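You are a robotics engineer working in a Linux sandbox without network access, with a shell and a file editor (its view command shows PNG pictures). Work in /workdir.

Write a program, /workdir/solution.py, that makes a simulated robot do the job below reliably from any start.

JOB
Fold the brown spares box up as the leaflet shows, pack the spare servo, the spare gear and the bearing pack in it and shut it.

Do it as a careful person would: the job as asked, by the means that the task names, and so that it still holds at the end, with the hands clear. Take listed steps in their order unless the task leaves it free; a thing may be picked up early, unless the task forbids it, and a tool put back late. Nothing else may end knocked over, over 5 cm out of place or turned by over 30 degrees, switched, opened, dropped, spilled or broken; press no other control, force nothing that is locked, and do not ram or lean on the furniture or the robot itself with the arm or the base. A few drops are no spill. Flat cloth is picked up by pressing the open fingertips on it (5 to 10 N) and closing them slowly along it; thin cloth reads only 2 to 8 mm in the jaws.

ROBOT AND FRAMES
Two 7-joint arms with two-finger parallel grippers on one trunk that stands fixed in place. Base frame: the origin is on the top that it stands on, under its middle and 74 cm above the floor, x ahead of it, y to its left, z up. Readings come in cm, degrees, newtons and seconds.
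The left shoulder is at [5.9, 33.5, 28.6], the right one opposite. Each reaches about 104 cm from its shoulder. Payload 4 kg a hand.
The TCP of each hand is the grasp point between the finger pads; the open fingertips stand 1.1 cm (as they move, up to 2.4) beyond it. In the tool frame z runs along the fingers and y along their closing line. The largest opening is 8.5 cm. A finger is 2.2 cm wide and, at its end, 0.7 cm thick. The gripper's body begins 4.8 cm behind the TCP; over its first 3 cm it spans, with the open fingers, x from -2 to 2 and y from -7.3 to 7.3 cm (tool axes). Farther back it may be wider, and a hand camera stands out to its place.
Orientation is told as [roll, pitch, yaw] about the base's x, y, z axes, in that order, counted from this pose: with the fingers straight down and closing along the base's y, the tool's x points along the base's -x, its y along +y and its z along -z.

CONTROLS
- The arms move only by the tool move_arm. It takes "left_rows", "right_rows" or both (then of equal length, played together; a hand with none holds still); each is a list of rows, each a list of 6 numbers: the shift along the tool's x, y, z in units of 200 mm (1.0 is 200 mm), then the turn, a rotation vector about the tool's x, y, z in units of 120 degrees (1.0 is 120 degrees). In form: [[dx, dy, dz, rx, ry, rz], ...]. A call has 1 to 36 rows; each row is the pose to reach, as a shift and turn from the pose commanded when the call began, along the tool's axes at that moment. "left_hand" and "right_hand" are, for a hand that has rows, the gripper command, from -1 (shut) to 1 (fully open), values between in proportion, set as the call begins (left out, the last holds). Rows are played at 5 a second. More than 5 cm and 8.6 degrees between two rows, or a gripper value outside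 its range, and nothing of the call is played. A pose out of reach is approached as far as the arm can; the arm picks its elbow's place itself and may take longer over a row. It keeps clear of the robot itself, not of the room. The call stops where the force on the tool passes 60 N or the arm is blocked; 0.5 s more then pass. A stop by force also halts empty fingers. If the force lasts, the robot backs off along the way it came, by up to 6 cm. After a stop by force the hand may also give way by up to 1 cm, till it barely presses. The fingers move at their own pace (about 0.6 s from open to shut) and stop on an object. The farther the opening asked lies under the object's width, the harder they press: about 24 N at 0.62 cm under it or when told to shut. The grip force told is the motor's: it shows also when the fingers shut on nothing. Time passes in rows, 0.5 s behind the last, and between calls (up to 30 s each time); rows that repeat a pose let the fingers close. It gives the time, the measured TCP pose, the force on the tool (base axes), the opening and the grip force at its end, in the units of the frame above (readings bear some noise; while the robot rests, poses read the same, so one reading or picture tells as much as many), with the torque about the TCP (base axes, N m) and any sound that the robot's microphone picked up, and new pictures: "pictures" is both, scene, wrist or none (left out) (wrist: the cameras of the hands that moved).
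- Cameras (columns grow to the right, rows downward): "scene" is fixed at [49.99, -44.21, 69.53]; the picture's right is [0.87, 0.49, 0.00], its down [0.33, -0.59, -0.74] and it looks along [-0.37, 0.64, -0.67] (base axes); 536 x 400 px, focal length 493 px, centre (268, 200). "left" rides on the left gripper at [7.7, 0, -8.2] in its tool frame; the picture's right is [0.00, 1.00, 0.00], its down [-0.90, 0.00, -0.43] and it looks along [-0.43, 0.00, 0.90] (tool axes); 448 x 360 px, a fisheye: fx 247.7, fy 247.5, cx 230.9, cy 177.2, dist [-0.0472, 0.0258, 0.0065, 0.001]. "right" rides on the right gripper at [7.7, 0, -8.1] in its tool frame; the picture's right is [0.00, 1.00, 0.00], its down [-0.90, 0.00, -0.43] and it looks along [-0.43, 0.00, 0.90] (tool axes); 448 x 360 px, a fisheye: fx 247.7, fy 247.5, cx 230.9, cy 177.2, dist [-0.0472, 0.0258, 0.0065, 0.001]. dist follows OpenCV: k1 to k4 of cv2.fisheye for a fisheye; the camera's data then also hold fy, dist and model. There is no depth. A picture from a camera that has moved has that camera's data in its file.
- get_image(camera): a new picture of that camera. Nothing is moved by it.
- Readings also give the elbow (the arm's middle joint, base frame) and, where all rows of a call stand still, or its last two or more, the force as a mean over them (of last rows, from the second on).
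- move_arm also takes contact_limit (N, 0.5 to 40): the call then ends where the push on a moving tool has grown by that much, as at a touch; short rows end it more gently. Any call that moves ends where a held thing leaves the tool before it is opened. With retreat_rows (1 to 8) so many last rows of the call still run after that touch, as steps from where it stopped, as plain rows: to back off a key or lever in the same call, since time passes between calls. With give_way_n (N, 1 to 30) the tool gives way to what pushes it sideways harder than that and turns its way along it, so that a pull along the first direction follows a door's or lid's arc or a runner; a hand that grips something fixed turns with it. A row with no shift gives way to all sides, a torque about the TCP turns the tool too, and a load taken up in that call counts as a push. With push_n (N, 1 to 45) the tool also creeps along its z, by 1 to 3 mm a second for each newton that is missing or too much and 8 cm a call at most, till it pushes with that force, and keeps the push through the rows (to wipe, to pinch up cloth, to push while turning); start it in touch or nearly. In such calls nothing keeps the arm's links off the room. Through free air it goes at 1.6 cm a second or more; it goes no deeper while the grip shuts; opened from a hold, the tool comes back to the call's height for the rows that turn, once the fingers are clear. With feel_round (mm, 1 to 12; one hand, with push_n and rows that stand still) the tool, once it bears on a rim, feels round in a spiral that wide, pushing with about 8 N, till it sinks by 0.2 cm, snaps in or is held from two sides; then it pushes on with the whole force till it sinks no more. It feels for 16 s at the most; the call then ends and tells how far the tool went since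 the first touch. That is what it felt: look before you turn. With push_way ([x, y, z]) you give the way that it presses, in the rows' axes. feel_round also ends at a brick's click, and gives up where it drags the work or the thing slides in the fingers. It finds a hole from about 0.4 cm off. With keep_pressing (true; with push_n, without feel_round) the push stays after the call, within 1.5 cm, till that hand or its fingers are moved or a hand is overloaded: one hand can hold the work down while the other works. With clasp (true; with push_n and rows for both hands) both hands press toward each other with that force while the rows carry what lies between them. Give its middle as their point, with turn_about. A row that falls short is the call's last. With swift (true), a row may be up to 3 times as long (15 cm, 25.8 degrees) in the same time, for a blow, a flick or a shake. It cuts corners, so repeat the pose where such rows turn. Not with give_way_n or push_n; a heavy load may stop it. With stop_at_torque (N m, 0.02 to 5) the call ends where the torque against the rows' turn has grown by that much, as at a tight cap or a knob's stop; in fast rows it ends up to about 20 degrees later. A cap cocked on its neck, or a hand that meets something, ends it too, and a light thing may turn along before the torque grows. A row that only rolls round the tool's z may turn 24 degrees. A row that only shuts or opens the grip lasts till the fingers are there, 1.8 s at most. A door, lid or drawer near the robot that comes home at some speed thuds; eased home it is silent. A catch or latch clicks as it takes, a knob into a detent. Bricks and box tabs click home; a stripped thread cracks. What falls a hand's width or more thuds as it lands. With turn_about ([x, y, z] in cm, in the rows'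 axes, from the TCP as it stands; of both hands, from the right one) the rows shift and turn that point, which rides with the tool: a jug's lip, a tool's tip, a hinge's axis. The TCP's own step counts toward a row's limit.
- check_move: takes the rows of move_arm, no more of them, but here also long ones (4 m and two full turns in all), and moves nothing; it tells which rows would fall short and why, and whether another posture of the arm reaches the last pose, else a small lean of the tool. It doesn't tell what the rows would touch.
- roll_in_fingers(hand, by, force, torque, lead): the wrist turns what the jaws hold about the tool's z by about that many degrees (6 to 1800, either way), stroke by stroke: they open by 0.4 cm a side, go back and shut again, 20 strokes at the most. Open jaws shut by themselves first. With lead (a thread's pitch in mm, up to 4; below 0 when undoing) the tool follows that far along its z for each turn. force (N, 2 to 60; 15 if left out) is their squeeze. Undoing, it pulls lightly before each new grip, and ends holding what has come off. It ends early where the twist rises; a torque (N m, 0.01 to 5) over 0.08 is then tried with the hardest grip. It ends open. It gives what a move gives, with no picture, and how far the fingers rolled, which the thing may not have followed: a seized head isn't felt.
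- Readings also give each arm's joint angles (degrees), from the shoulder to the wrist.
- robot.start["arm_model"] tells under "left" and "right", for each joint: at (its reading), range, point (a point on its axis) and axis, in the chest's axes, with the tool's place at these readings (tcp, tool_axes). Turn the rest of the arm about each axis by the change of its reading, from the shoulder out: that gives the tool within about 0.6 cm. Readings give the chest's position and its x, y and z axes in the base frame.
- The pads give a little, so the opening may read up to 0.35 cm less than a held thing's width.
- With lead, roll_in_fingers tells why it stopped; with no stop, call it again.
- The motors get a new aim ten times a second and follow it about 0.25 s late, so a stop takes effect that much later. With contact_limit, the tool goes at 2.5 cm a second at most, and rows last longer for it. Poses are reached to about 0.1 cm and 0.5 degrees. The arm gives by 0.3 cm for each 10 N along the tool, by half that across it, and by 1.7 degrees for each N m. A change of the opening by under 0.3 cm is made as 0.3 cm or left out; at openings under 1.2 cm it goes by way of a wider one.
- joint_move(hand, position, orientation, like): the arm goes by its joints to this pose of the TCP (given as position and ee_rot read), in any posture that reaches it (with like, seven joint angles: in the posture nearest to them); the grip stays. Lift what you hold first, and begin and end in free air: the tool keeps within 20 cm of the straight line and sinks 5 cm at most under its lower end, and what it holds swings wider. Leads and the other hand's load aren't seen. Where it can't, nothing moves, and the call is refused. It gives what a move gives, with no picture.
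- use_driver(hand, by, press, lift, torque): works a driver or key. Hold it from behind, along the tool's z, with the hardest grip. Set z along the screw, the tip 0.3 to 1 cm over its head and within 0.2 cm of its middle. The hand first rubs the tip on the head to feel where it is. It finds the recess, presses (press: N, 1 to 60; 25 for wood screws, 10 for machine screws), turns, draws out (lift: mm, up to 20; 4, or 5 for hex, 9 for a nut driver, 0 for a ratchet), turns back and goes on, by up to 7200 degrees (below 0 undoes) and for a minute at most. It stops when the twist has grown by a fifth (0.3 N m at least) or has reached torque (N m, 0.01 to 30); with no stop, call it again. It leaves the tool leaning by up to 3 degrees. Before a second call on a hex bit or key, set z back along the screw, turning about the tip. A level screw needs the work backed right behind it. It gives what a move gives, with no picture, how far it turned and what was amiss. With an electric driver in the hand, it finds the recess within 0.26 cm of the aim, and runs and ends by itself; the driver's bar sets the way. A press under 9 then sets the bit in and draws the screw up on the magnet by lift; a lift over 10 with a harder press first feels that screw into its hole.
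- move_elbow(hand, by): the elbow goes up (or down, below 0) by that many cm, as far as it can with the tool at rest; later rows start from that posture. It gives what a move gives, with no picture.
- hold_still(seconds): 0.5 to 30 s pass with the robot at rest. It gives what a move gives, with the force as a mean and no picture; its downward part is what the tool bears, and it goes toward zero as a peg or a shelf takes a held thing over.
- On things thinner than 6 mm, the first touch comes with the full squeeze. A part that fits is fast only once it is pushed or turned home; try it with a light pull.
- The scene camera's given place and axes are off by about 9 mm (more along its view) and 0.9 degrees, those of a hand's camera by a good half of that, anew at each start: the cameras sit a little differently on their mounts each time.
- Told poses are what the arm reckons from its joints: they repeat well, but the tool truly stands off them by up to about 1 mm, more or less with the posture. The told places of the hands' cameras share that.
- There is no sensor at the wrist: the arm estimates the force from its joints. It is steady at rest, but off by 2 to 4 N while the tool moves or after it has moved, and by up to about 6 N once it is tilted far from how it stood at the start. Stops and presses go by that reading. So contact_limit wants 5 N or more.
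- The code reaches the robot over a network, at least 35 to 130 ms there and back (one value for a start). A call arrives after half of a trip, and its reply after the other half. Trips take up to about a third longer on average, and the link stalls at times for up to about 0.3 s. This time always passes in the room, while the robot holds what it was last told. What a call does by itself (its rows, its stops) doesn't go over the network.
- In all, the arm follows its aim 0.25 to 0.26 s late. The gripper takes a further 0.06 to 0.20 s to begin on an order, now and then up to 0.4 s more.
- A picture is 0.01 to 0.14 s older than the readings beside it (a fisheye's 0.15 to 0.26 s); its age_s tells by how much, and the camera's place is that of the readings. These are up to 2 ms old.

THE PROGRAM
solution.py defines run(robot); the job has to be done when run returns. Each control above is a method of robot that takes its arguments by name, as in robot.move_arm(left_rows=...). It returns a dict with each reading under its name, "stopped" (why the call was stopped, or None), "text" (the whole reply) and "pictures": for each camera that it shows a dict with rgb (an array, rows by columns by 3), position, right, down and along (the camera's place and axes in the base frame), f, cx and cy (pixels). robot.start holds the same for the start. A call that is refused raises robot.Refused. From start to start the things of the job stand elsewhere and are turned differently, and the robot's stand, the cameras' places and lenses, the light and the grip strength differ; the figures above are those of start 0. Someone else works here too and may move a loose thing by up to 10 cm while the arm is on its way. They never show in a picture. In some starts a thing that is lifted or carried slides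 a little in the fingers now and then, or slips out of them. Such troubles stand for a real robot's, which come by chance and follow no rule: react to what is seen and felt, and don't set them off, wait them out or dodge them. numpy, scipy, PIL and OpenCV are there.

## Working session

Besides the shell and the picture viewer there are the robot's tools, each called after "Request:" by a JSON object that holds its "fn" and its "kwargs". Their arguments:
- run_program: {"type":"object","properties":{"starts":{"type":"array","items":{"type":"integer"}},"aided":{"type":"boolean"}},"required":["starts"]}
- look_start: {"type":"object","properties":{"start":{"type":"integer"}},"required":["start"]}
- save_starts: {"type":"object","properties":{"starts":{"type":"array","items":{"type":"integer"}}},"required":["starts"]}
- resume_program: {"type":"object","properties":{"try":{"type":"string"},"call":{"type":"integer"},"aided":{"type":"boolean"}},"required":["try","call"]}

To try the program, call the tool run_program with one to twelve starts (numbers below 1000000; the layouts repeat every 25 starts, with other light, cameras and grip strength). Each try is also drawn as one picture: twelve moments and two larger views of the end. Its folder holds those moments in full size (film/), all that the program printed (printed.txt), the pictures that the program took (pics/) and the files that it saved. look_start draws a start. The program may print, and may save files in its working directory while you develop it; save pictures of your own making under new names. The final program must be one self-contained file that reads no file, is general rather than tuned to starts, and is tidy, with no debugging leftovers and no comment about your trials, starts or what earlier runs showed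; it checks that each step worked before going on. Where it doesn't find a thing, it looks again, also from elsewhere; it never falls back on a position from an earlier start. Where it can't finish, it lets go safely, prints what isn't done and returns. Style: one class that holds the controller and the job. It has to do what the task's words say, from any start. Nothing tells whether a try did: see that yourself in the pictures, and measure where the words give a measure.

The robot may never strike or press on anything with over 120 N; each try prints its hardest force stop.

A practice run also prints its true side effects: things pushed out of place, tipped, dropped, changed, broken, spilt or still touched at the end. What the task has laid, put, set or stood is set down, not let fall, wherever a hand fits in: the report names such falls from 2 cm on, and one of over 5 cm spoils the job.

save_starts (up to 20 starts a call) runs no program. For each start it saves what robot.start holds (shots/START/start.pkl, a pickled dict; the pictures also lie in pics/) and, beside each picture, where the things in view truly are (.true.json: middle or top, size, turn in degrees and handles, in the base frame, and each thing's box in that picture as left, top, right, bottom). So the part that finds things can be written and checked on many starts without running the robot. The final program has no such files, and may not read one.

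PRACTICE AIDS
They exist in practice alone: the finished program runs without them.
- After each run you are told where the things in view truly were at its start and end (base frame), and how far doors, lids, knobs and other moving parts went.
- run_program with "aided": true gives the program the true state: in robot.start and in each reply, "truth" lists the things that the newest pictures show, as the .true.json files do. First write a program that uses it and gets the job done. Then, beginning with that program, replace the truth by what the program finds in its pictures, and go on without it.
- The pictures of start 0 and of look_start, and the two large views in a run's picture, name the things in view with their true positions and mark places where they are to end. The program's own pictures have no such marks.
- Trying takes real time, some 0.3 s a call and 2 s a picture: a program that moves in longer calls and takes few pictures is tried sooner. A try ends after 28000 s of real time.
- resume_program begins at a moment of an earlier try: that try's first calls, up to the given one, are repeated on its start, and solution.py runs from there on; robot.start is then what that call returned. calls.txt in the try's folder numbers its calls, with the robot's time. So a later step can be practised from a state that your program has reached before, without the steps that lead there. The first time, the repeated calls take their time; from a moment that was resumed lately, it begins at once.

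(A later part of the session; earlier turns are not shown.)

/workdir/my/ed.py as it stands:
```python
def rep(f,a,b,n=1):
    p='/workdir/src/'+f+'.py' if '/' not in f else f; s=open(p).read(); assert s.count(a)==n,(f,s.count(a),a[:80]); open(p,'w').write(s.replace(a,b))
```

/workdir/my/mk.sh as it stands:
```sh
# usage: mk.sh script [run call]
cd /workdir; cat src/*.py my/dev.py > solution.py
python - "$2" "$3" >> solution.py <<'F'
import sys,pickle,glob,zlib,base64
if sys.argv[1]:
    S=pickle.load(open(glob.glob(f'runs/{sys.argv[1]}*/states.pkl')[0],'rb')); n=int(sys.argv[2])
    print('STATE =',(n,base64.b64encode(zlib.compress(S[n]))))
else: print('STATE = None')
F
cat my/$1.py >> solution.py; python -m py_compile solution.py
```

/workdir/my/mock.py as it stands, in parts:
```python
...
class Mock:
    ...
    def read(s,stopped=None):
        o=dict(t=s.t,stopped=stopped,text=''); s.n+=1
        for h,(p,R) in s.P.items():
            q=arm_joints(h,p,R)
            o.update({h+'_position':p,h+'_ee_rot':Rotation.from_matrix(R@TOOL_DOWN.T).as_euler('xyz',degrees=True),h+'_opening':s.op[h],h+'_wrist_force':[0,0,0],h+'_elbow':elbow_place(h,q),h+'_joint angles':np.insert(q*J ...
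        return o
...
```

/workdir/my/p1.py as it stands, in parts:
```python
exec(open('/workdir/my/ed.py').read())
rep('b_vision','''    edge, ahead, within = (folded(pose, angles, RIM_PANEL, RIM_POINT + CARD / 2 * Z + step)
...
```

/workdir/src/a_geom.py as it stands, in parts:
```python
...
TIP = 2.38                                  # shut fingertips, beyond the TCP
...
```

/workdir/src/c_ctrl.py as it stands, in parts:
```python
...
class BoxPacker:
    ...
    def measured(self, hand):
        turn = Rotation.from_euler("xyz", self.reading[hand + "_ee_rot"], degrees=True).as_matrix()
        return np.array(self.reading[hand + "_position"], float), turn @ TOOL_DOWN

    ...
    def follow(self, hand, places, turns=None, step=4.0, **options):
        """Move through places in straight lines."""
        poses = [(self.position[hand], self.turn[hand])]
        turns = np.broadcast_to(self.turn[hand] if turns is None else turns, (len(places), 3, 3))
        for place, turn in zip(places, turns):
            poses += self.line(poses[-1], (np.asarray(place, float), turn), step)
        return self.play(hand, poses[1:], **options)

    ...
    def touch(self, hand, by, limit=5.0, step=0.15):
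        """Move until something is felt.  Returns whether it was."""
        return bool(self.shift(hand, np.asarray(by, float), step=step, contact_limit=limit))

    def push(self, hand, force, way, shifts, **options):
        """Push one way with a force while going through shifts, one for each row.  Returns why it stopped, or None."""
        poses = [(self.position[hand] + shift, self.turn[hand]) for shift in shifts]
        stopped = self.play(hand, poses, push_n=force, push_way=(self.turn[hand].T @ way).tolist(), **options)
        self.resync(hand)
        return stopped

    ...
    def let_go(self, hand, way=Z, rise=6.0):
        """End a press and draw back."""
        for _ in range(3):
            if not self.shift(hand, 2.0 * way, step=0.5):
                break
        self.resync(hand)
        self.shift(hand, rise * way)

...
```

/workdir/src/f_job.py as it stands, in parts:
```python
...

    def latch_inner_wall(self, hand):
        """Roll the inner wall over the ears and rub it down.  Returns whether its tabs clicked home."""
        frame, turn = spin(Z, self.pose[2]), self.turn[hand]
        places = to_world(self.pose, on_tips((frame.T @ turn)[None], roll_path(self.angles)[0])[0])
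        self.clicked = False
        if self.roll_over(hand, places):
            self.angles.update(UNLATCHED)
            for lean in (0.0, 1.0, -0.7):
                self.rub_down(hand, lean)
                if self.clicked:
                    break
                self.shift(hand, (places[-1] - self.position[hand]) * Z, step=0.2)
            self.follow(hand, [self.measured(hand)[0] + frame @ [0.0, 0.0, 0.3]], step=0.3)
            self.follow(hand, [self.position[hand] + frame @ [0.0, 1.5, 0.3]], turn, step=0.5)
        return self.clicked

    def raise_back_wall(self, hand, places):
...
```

Request:
{"fn": "resume_program", "kwargs": {"try": "105_start220", "call": 399, "aided": true}}

```text
start 220: the program ran to its end; ended at 897 s after 98 calls; force stops 0; side effects: none; picture: runs/114_start220/film.png
truly, at the start (base frame, cm): brown spares box middle [12.4, -14.9, 0.2], turned 177.0 degrees; spare servo middle [15.3, 21.7, 1.0], turned 127.0 degrees; brown spares box inside top [12.4, -15.1, 0.3], turned 177.0 degrees; spare gear middle [1.0, 9.4, 1.0], turned 35.0 degrees; bearing pack middle [16.9, -56.8, 1.1], turned 1.0 degrees; box leaflet middle [41.6, -22.0, 13.3], turned -103.0 degrees; brown spares box left front ear middle [25.1, -5.4, 0.2], turned to -0.0 degrees (shut 90.0, open 0.0); brown spares box left side middle [24.5, -15.6, 0.2], turned to 0.0 degrees (shut 90.0, open 0.0); brown spares box wall top middle [13.2, -2.2, 0.2], turned to -0.0 degrees (shut 90.0, open 0.0); brown spares box front wall middle [13.0, -4.9, 0.2], turned to -0.0 degrees (shut 90.0, open 0.0); brown spares box inner wall middle [13.3, 0.5, 0.2], turned to 0.0 degrees (shut 90.0, open 0.0); brown spares box left back ear middle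 [23.9, -25.6, 0.2], turned to 0.0 degrees (shut 90.0, open 0.0); brown spares box back wall middle [11.9, -25.0, 0.2], turned to -0.0 degrees (shut 90.0, open 0.0); brown spares box left lid wing middle [22.3, -35.5, 0.2], turned to 0.0 degrees (shut 90.0, open 0.0); brown spares box right front ear middle [1.0, -4.0, 0.2], turned to -0.0 degrees (shut 90.0, open 0.0)
truly, at the end (base frame, cm): brown spares box middle [30.6, 19.6, 0.2], turned 134.0 degrees; spare servo middle [26.0, -50.2, 1.0], turned 118.0 degrees; brown spares box inside top [30.4, 19.5, 0.3], turned 134.0 degrees; spare gear middle [2.0, -54.1, 1.0], turned -145.0 degrees; bearing pack middle [16.9, -56.8, 1.1], turned 1.0 degrees; brown spares box left back ear middle [30.3, 9.6, 2.6], turned to 91.7 degrees (shut 90.0, open 0.0); brown spares box back wall middle [23.3, 12.6, 0.2], turned to -0.0 degrees (shut 90.0, open 0.0); brown spares box right back ear middle [20.4, 19.5, 2.6], turned to 89.8 degrees (shut 90.0, open 0.0); brown spares box wall top middle [35.8, 24.8, 5.0], turned to 90.3 degrees (shut 90.0, open 0.0); brown spares box front wall middle [36.1, 25.0, 2.6], turned to 89.4 degrees (shut 90.0, open 0.0); brown spares box inner wall middle [35.6, 24.5, 2.6], turned to 88.9 degrees (shut 90.0, open 0.0); brown spares box left front ear middle [40.5, 19.9, 2.6], turned to 89.6 degrees (shut 90.0, open 0.0); brown spares box left side middle [37.3, 12.7, 2.6], turned to 89.2 degrees (shut 90.0, open 0.0); brown spares box right side middle [23.8, 26.6, 2.6], turned to 89.2 degrees (shut 90.0, open 0.0); brown spares box lid middle [16.5, 5.9, 0.2], turned to 0.0 degrees (shut 90.0, open 0.0); brown spares box left lid wing middle [24.0, -2.2, 0.2], turned to 0.1 degrees (shut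 90.0, open 0.0)
truly, parts that move: brown spares box left front ear turns from 90 (shut) to 0 (open) degrees: -0 at the start, -10.7 to 153.7 on the way, 89.6 at the end; brown spares box left side turns from 90 (shut) to 0 (open) degrees: 0 at the start, 0 to 139.7 on the way, 89.2 at the end; brown spares box wall top turns from 90 (shut) to 0 (open) degrees: -0 at the start, -0 to 90.4 on the way, 90.3 at the end; brown spares box front wall turns from 90 (shut) to 0 (open) degrees: -0 at the start, -0 to 92.3 on the way, 89.4 at the end; brown spares box inner wall turns from 90 (shut) to 0 (open) degrees: 0 at the start, -1.7 to 123.7 on the way, 88.9 at the end; brown spares box left back ear turns from 90 (shut) to 0 (open) degrees: 0 at the start, -10.7 to 154.3 on the way, 91.7 at the end; brown spares box back wall turns from 90 (shut) to 0 (open) degrees: -0 at the start, -0 to 0.3 on the way, -0 at the end; brown spares box left lid wing turns from 90 (shut) to 0 (open) degrees: 0 at the start, 0 to 0.1 on the way, 0.1 at the end
FINISHED
```

```bash
cd /workdir && cut -c1-200 runs/114_start220/log.txt | head -40
```

```text
== 399 wall top t=751
  posture 1 left 13 bend 38.7 True 7.8s 2
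  posture 7 right 85 bend 33.1 True 5.9s 1
  posture 14 left 16 bend 36.9 True 1.4s 1
  by right x -0.0 -1.0 -0.0 z 0.4 -0.0 -0.9 hold 0.0 5.9 2.6 z -0.0 -0.6 -0.8
  hold [0.05, 0.01] [ 1.8  3.2 44.8] 
  roll True peak 14 
rubbed tip [0.28, -6.16, 0.45] F [-1.6 13.8  9.2]  
    59 heard: click, click
rubbed tip [0.31, -6.56, 0.37] F [-3.8 17.2 19. ]  
latched tip [0.41, -5.21, 0.98] F [-0.2 -1.4  0.4] {'fw': 89.5, 'wt': 80.6, 'iw': 98.5} [ 0.3 -1. ]
touch tip [0.43, -7.63, 5.35] F [-1.6 -0.4  2.9] {'fw': 89.5, 'wt': 80.6, 'iw': 98.5} [ 0.3 -0.9]
None
push 35 tip [0.45, -7.66, 5.2] F [-8.1 13.3 34. ] {'fw': 89.4, 'wt': 83.5, 'iw': 95.6} [ 0.3 -1. ]
None
push 40 tip [0.5, -7.79, 5.13] F [-9.1 15.2 40.5] {'fw': 89.4, 'wt': 87.7, 'iw': 91.5} [ 0.3 -1. ]
None
push 45 tip [0.53, -7.81, 5.11] F [-9.2 17.  46. ] {'fw': 89.4, 'wt': 90.3, 'iw': 88.9} [ 0.3 -1. ]
off tip [0.46, -7.69, 6.05] F [-2.4 -1.4  0.3] {'fw': 89.4, 'wt': 90.3, 'iw': 88.8} [ 0.3 -1. ]
later tip [0.46, -7.68, 6.06] F [-2.4 -1.4  0.5] {'fw': 89.4, 'wt': 90.3, 'iw': 88.9} [ 0.4 -0.9]
  look 98 [ 30.6  19.6 134. ] err [-0.12, 0.1, 0.24]  {'fw': (91, 89), 'ls': (88, 89), 'rs': (82, 89)}
FINISHED
t=897 calls=98 real=117
```

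```bash
cd /workdir && rm -rf my/src_110 && cp -r src my/src_110 && python - <<'F'
exec(open('/workdir/my/ed.py').read())
rep('f_job', '''    def latch_inner_wall(self, hand):
''', '''    def level_ridge(self, hand, place):
        """Press down the strip that joins the front wall to the latched inner wall, so that it lies level."""
        self.follow(hand, [np.append(spot[:2], 6.5 + TIP) for spot in (self.position[hand], place)])
        if self.touch(hand, -2.0 * Z):
            self.push(hand, 44.0, -Z, np.zeros((24, 3)))
        self.let_go(hand, rise=1.0)

    def latch_inner_wall(self, hand):
''')
rep('f_job', '''            self.follow(hand, [self.measured(hand)[0] + frame @ [0.0, 0.0, 0.3]], step=0.3)
            self.follow(hand, [self.position[hand] + frame @ [0.0, 1.5, 0.3]], turn, step=0.5)
        return self.clicked
''', '''            at_wall = self.measured(hand)[0]
            self.follow(hand, [at_wall + 0.3 * Z], step=0.3)
            self.follow(hand, [self.position[hand] + frame @ [0.0, 1.5, 0.3]], turn, step=0.5)
            if self.clicked:
                self.level_ridge(hand, at_wall - frame @ Y)
        return self.clicked
''')
F
cat my/dev.py; sh my/mk.sh jv
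```

```text
# ---- dev only
import pickle, time, base64, zlib, traceback
np.set_printoptions(suppress=True, linewidth=200, precision=1)
USE_TRUTH = False
REC = []; LOG = []; _print = print
def print(*a): LOG.append(' '.join(map(str, a)))
def gapinfo(o):
    B = []
    for h in HANDS:
        R = Rotation.from_euler('xyz', o[h + '_ee_rot'], degrees=True).as_matrix() @ TOOL_DOWN; p = np.array(o[h + '_position'])
        B.append((arm_balls(h, p, R, o[h + '_opening'], np.array(o[h + '_elbow'])), arm_balls(h, p, R, o[h + '_opening'])))
    g = cdist(B[0][0][0], B[1][0][0]) - B[0][0][1][:, None] - B[1][0][1]; i, j = np.unravel_index(np.argmin(g), g.shape)
    return f'gap {g.min():.1f} balls {i} {j} model {ball_gap(B[0][1], B[1][1]):.1f} j3 {o["left_joint angles"][2]} {o["right_joint angles"][2]}'
class Spy:
    def __init__(s, robot):
        s._r = robot; s.start = robot.start; s.Refused = robot.Refused; s.n = 0; s.T = {}; s.fresh = set(); s.note(robot.start)
    def note(s, o):
        for t in o.get('truth', []): s.T[t['name']] = t; s.fresh.add(t['name'])
    def __getattr__(s, k):
        f = getattr(s._r, k)
        def g(**a):
            s.n += 1; o = f(**a); s.note(o); t = o.get('text', '')
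            for l in t.split('\n'):
                if 'heard' in l: print('   ', s.n, l[:100])
                if 'out of reach' in l and k != 'move_elbow': print('   ', s.n, 'SHORT', l[:200])
            st = o.get('stopped')
            if 'other arm' in t and k != 'check_move': print('    NOTE', gapinfo(o))
            if st and 'as was asked' not in st: print('   ', s.n, 'STOP', st[:150])
            return o
        return g
    def box(s):
        t = s.T.get('brown spares box')
        if t is None: return None, {}
        return np.array([*t['centre'][:2], t['yaw']]), {n[17:]: t['now'] for n, t in s.T.items() if 'now' in t and n in s.fresh and n.startswith('brown')}
def short(n): return ''.join(x[0] for x in n.split()) if ' ' in n else n
def wrapm(name, fn):
    old = getattr(BoxPacker, name); setattr(BoxPacker, name, lambda s, *a, **k: fn(old, s, *a, **k))
def _shoot(old, s, *a, **k):
    if not getattr(s, 'closing', 0): s.robot.fresh = set()
    out = old(s, *a, **k); s.shots = out
    if len(out) == 3: s.first = out
    return out
wrapm('shoot', _shoot)
def _look(old, s, step=None, likely=True, shots=None):
    prior = (s.pose.copy(), dict(s.angles)); names = ENOUGH.get(step, ()); n0 = s.robot.n
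    if shots: s.first = shots; print('  NOTE close', [c for c, _, _ in shots])
    try: stayed = old(s, step, likely, shots)
    finally:
        p, A = s.robot.box()
        REC.append(dict(shots=[(c, {**q, 'rgb': cv2.imencode('.jpg', q['rgb'], [1, 97])[1]}, b) for c, q, b in s.first], prior=prior, step=step, truth=(p, A), gains=s.gains, mounts=dict(s.mounts), table=s.table,
                        items={n: s.robot.T.get(n) for n in ITEMS}, n=s.robot.n, close=bool(shots)))
    if not likely: print('  NOTE unlikely')
    if s.has_moved(prior[0], s.pose): print('  NOTE box moved', s.robot.n, prior[0], s.pose)
    if s.robot.n > n0 + 4: print('  NOTE look took', s.robot.n - n0, 'calls')
    if p is not None:
        d = wrap(s.pose - p)
        if step or np.abs(d) @ [1, 1, .2] > 0.5:
            print('  look', s.robot.n, p, 'err', d.round(2).tolist(), s.robot.T['brown spares box']['tilt'] or '', {short(k): (round(float(s.angles.get(k, 0))), round(v)) for k, v in A.items() if k in names or abs(v - s.angles.get(k, 0)) > 9})
    elif step: print('  look', s.robot.n, s.pose, {short(k): round(float(s.angles.get(k, 0))) for k in names})
    return stayed
wrapm('look', _look)
def _cal(old, s, views):
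    ok = old(s, views); p, _ = s.robot.box()
    if not ok or p is not None and np.abs(wrap(s.pose - p)) @ [1, 1, .2] > 0.6: print('  calibrate', ok, s.pose, p)
    return ok
wrapm('calibrate', _cal)
def _plan(old, s):
    t = time.time(); old(s); o = ''; last = None
    for p in s.plan:
        if last is None or (p.pose != last).any(): o += f' | {p.pose.round()}'
        last = p.pose; o += f" {short(p.name)}:{p.cost:.0f}"
    print('plan', s.pose.round(), f'{time.time() - t:.0f}s', o)
wrapm('make_plan', _plan)
def _tow(old, s, goal):
    a = s.pose; old(s, goal); print('  tow', s.robot.n, a.round(), '->', s.pose, 'goal', goal.pose.round())
wrapm('tow', _tow)
def _carry(old, s, name, *a):
    p = s.items[name]; r = old(s, name, *a); t = s.robot.T.get(name)
    print('  carry', s.robot.n, name, p.round(), '->', s.items[name], r, t and (t['centre'], t['tilt'])); return r
wrapm('carry', _carry)
KEYS = ('gains', 'mounts', 'table', 'pose', 'angles', 'items', 'packed', 'done', 'plan')
STATES = {}
def keep(s):
    STATES[s.robot.n + getattr(s, 'n0', 0)] = pickle.dumps(({k: getattr(s, k) for k in KEYS}, ROOM, s.position, s.turn))
def _fold(old, s, attempt):
    keep(s); print(f'== {s.robot.n + getattr(s, "n0", 0)} {s.plan[0].name} t={s.reading["t"]:.0f}'); r = old(s, attempt)
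    if not r[1]: print('  FAILED', r[0])
    return r
def _engage(old, s):
    hand, i, k = old(s); st = s.steps[s.plan[0].name]; f = lambda v: ' '.join(f'{x:.1f}' for x in v)
    print('  by', hand, 'x', f(st.work.turns[i, 0][:, 0]), 'z', f(st.work.turns[i, 0][:, 2]), 'hold', f(st.hold.places[k, -1]), 'z', f(st.hold.turns[k, 0][:, 2])); return hand, i, k
wrapm('engage', _engage)
wrapm('fold_next', _fold)
def _pack(old, s, name):
    keep(s); print(f'== {s.robot.n + getattr(s, "n0", 0)} pack {name}'); return old(s, name)
wrapm('pack', _pack)
def _over(old, s, hand, seconds):
    old(s, hand, seconds)
    if VERBOSE: print('  top', hand, s.force(hand))
wrapm('overbend', _over)
VERBOSE = False
ROOM = None; _rd = room_distances
def room_distances(*a):
    global ROOM
    ROOM = a; return _rd(*a)
def dev_run(robot, body, state=None):
    global ROOM
    b = BoxPacker(Spy(robot)); t0 = time.time()
    if state:
        b.n0, blob = state; d, ROOM, b.position, b.turn = pickle.loads(zlib.decompress(base64.b64decode(blob))); b.__dict__.update(d); b.room = _rd(*ROOM)
    try: body(b); print('FINISHED'); _print('FINISHED')
    except Exception as e:
        print('UNFINISHED', repr(e), b.robot.n, [f'{f.name}:{f.lineno}' for f in traceback.extract_tb(e.__traceback__) if f.name[0] not in '<_'][2:]); _print(LOG[-1][:300])
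    finally:
        print(f't={b.reading["t"]:.0f} calls={b.robot.n} real={time.time() - t0:.0f}')
        open('log.txt', 'w').write('\n'.join(LOG) + '\n'); pickle.dump(REC, open('rec.pkl', 'wb')); pickle.dump(STATES, open('states.pkl', 'wb'))
def rd(s, h, tag='', cams=()):
    u = spin(Z, s.pose[2]); p, R = s.measured(h); s.robot.fresh = set()
    for c in cams: s.robot.get_image(camera=c)
    q, A = s.robot.box(); o = ''
    if cams:
        o = f"box {to_local(s.pose, [*q[:2], 0])[:2].round(1).tolist()} " + str({short(k): round(v) for k, v in A.items() if abs(v - s.seen.get(k, -9)) > 1.5 and (k in s.seen or abs(v) > 2)}).replace("'", '')
        s.seen.update({k: v for k, v in A.items() if abs(v - s.seen.get(k, -9)) > 1.5})
    print(tag, 'tip', to_local(s.pose, p + TIP * R[:, 2]).round(2).tolist(), 'lag', ((s.position[h] - p) @ u).round(2).tolist(), 'F', s.force(h) @ u, o)
BoxPacker.seen = {}
def _feel(old, s, hand, place, outward, force):
    r = old(s, hand, place, outward, force); p = s.measured(hand)[0]
    e = float((p - place) @ outward + EDGE_GAP)
    print('  edge', r, round(e, 2), 'lag', round(float((p - s.position[hand]) @ outward), 2), 'z', round(float((p - place)[2]), 2), 'F', round(float(s.force(hand) @ outward), 1), round(float(s.force(hand)[2]), 1), 'NOTE' if abs(e) > 0.7 or not r else ''); return r
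wrapm('feel_edge', _feel)
def _hold(old, s, hand, place, way, force):
    r = old(s, hand, place, way, force); u = spin(Z, s.pose[2]); o = ''
    if HOLDLOG:
        s.robot.get_image(camera='scene'); q, _ = s.robot.box()
        if q is not None: o = f'box {to_local(s.pose, [*q[:2], 0])[:2].round(2).tolist()} {wrap(q[2] - s.pose[2]):.1f}'
    print('  hold', 'NOTE none' if r is None else (r @ u)[:2].round(2).tolist(), s.force(hand) @ u, o); return r
wrapm('take_hold', _hold)
HOLDLOG = False
def _nudge(old, s, name):
    p = s.items[name]; r = old(s, name); t = s.robot.T.get(name)
    print('  NOTE nudge', s.robot.n, name, p.round(), '->', s.items[name], r, t and (t['centre'], t['tilt'])); return r
wrapm('nudge', _nudge)
def _seek(old, s, name):
    print('  NOTE seek', s.robot.n, name); old(s, name)
wrapm('seek_item', _seek)
def _roll(old, s, hand, places):
    s.peak = 0; r = old(s, hand, places); print('  roll', r, 'peak', round(s.peak), 'NOTE' if s.peak > 25 or not r else ''); return r
wrapm('roll_over', _roll)
def _play(old, s, hand, *a, **k):
    r = old(s, hand, *a, **k); s.peak = max(getattr(s, 'peak', 0), s.force(hand)[2]); return r
wrapm('play', _play)
def _settle(old, s, hand, position, turn):
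    e = s.posture_error(hand); t = s.reading['t']; q = s.reading[hand + '_joint angles']; r = old(s, hand, position, turn)
    if e > 110 and s.room is not None: print('  NOTE unwind', s.robot.n, hand, q, r)
    elif s.room is not None: print('  posture', s.robot.n, hand, round(e), 'bend', q[5], r or 'NOTE refused', f"{s.reading['t'] - t:.1f}s", round(s.posture_error(hand)))
    return r
wrapm('take_posture', _settle)
def _hover(old, s, name, *a):
    p = s.items[name]; r = old(s, name, *a)
    if not r: print('  NOTE hover', s.robot.n, name, p, s.items[name])
    return r
wrapm('hover', _hover)
def _close(old, s, name):
    s.closing = 1; r = old(s, name); s.closing = 0; return r
wrapm('close_shots', _close)
```

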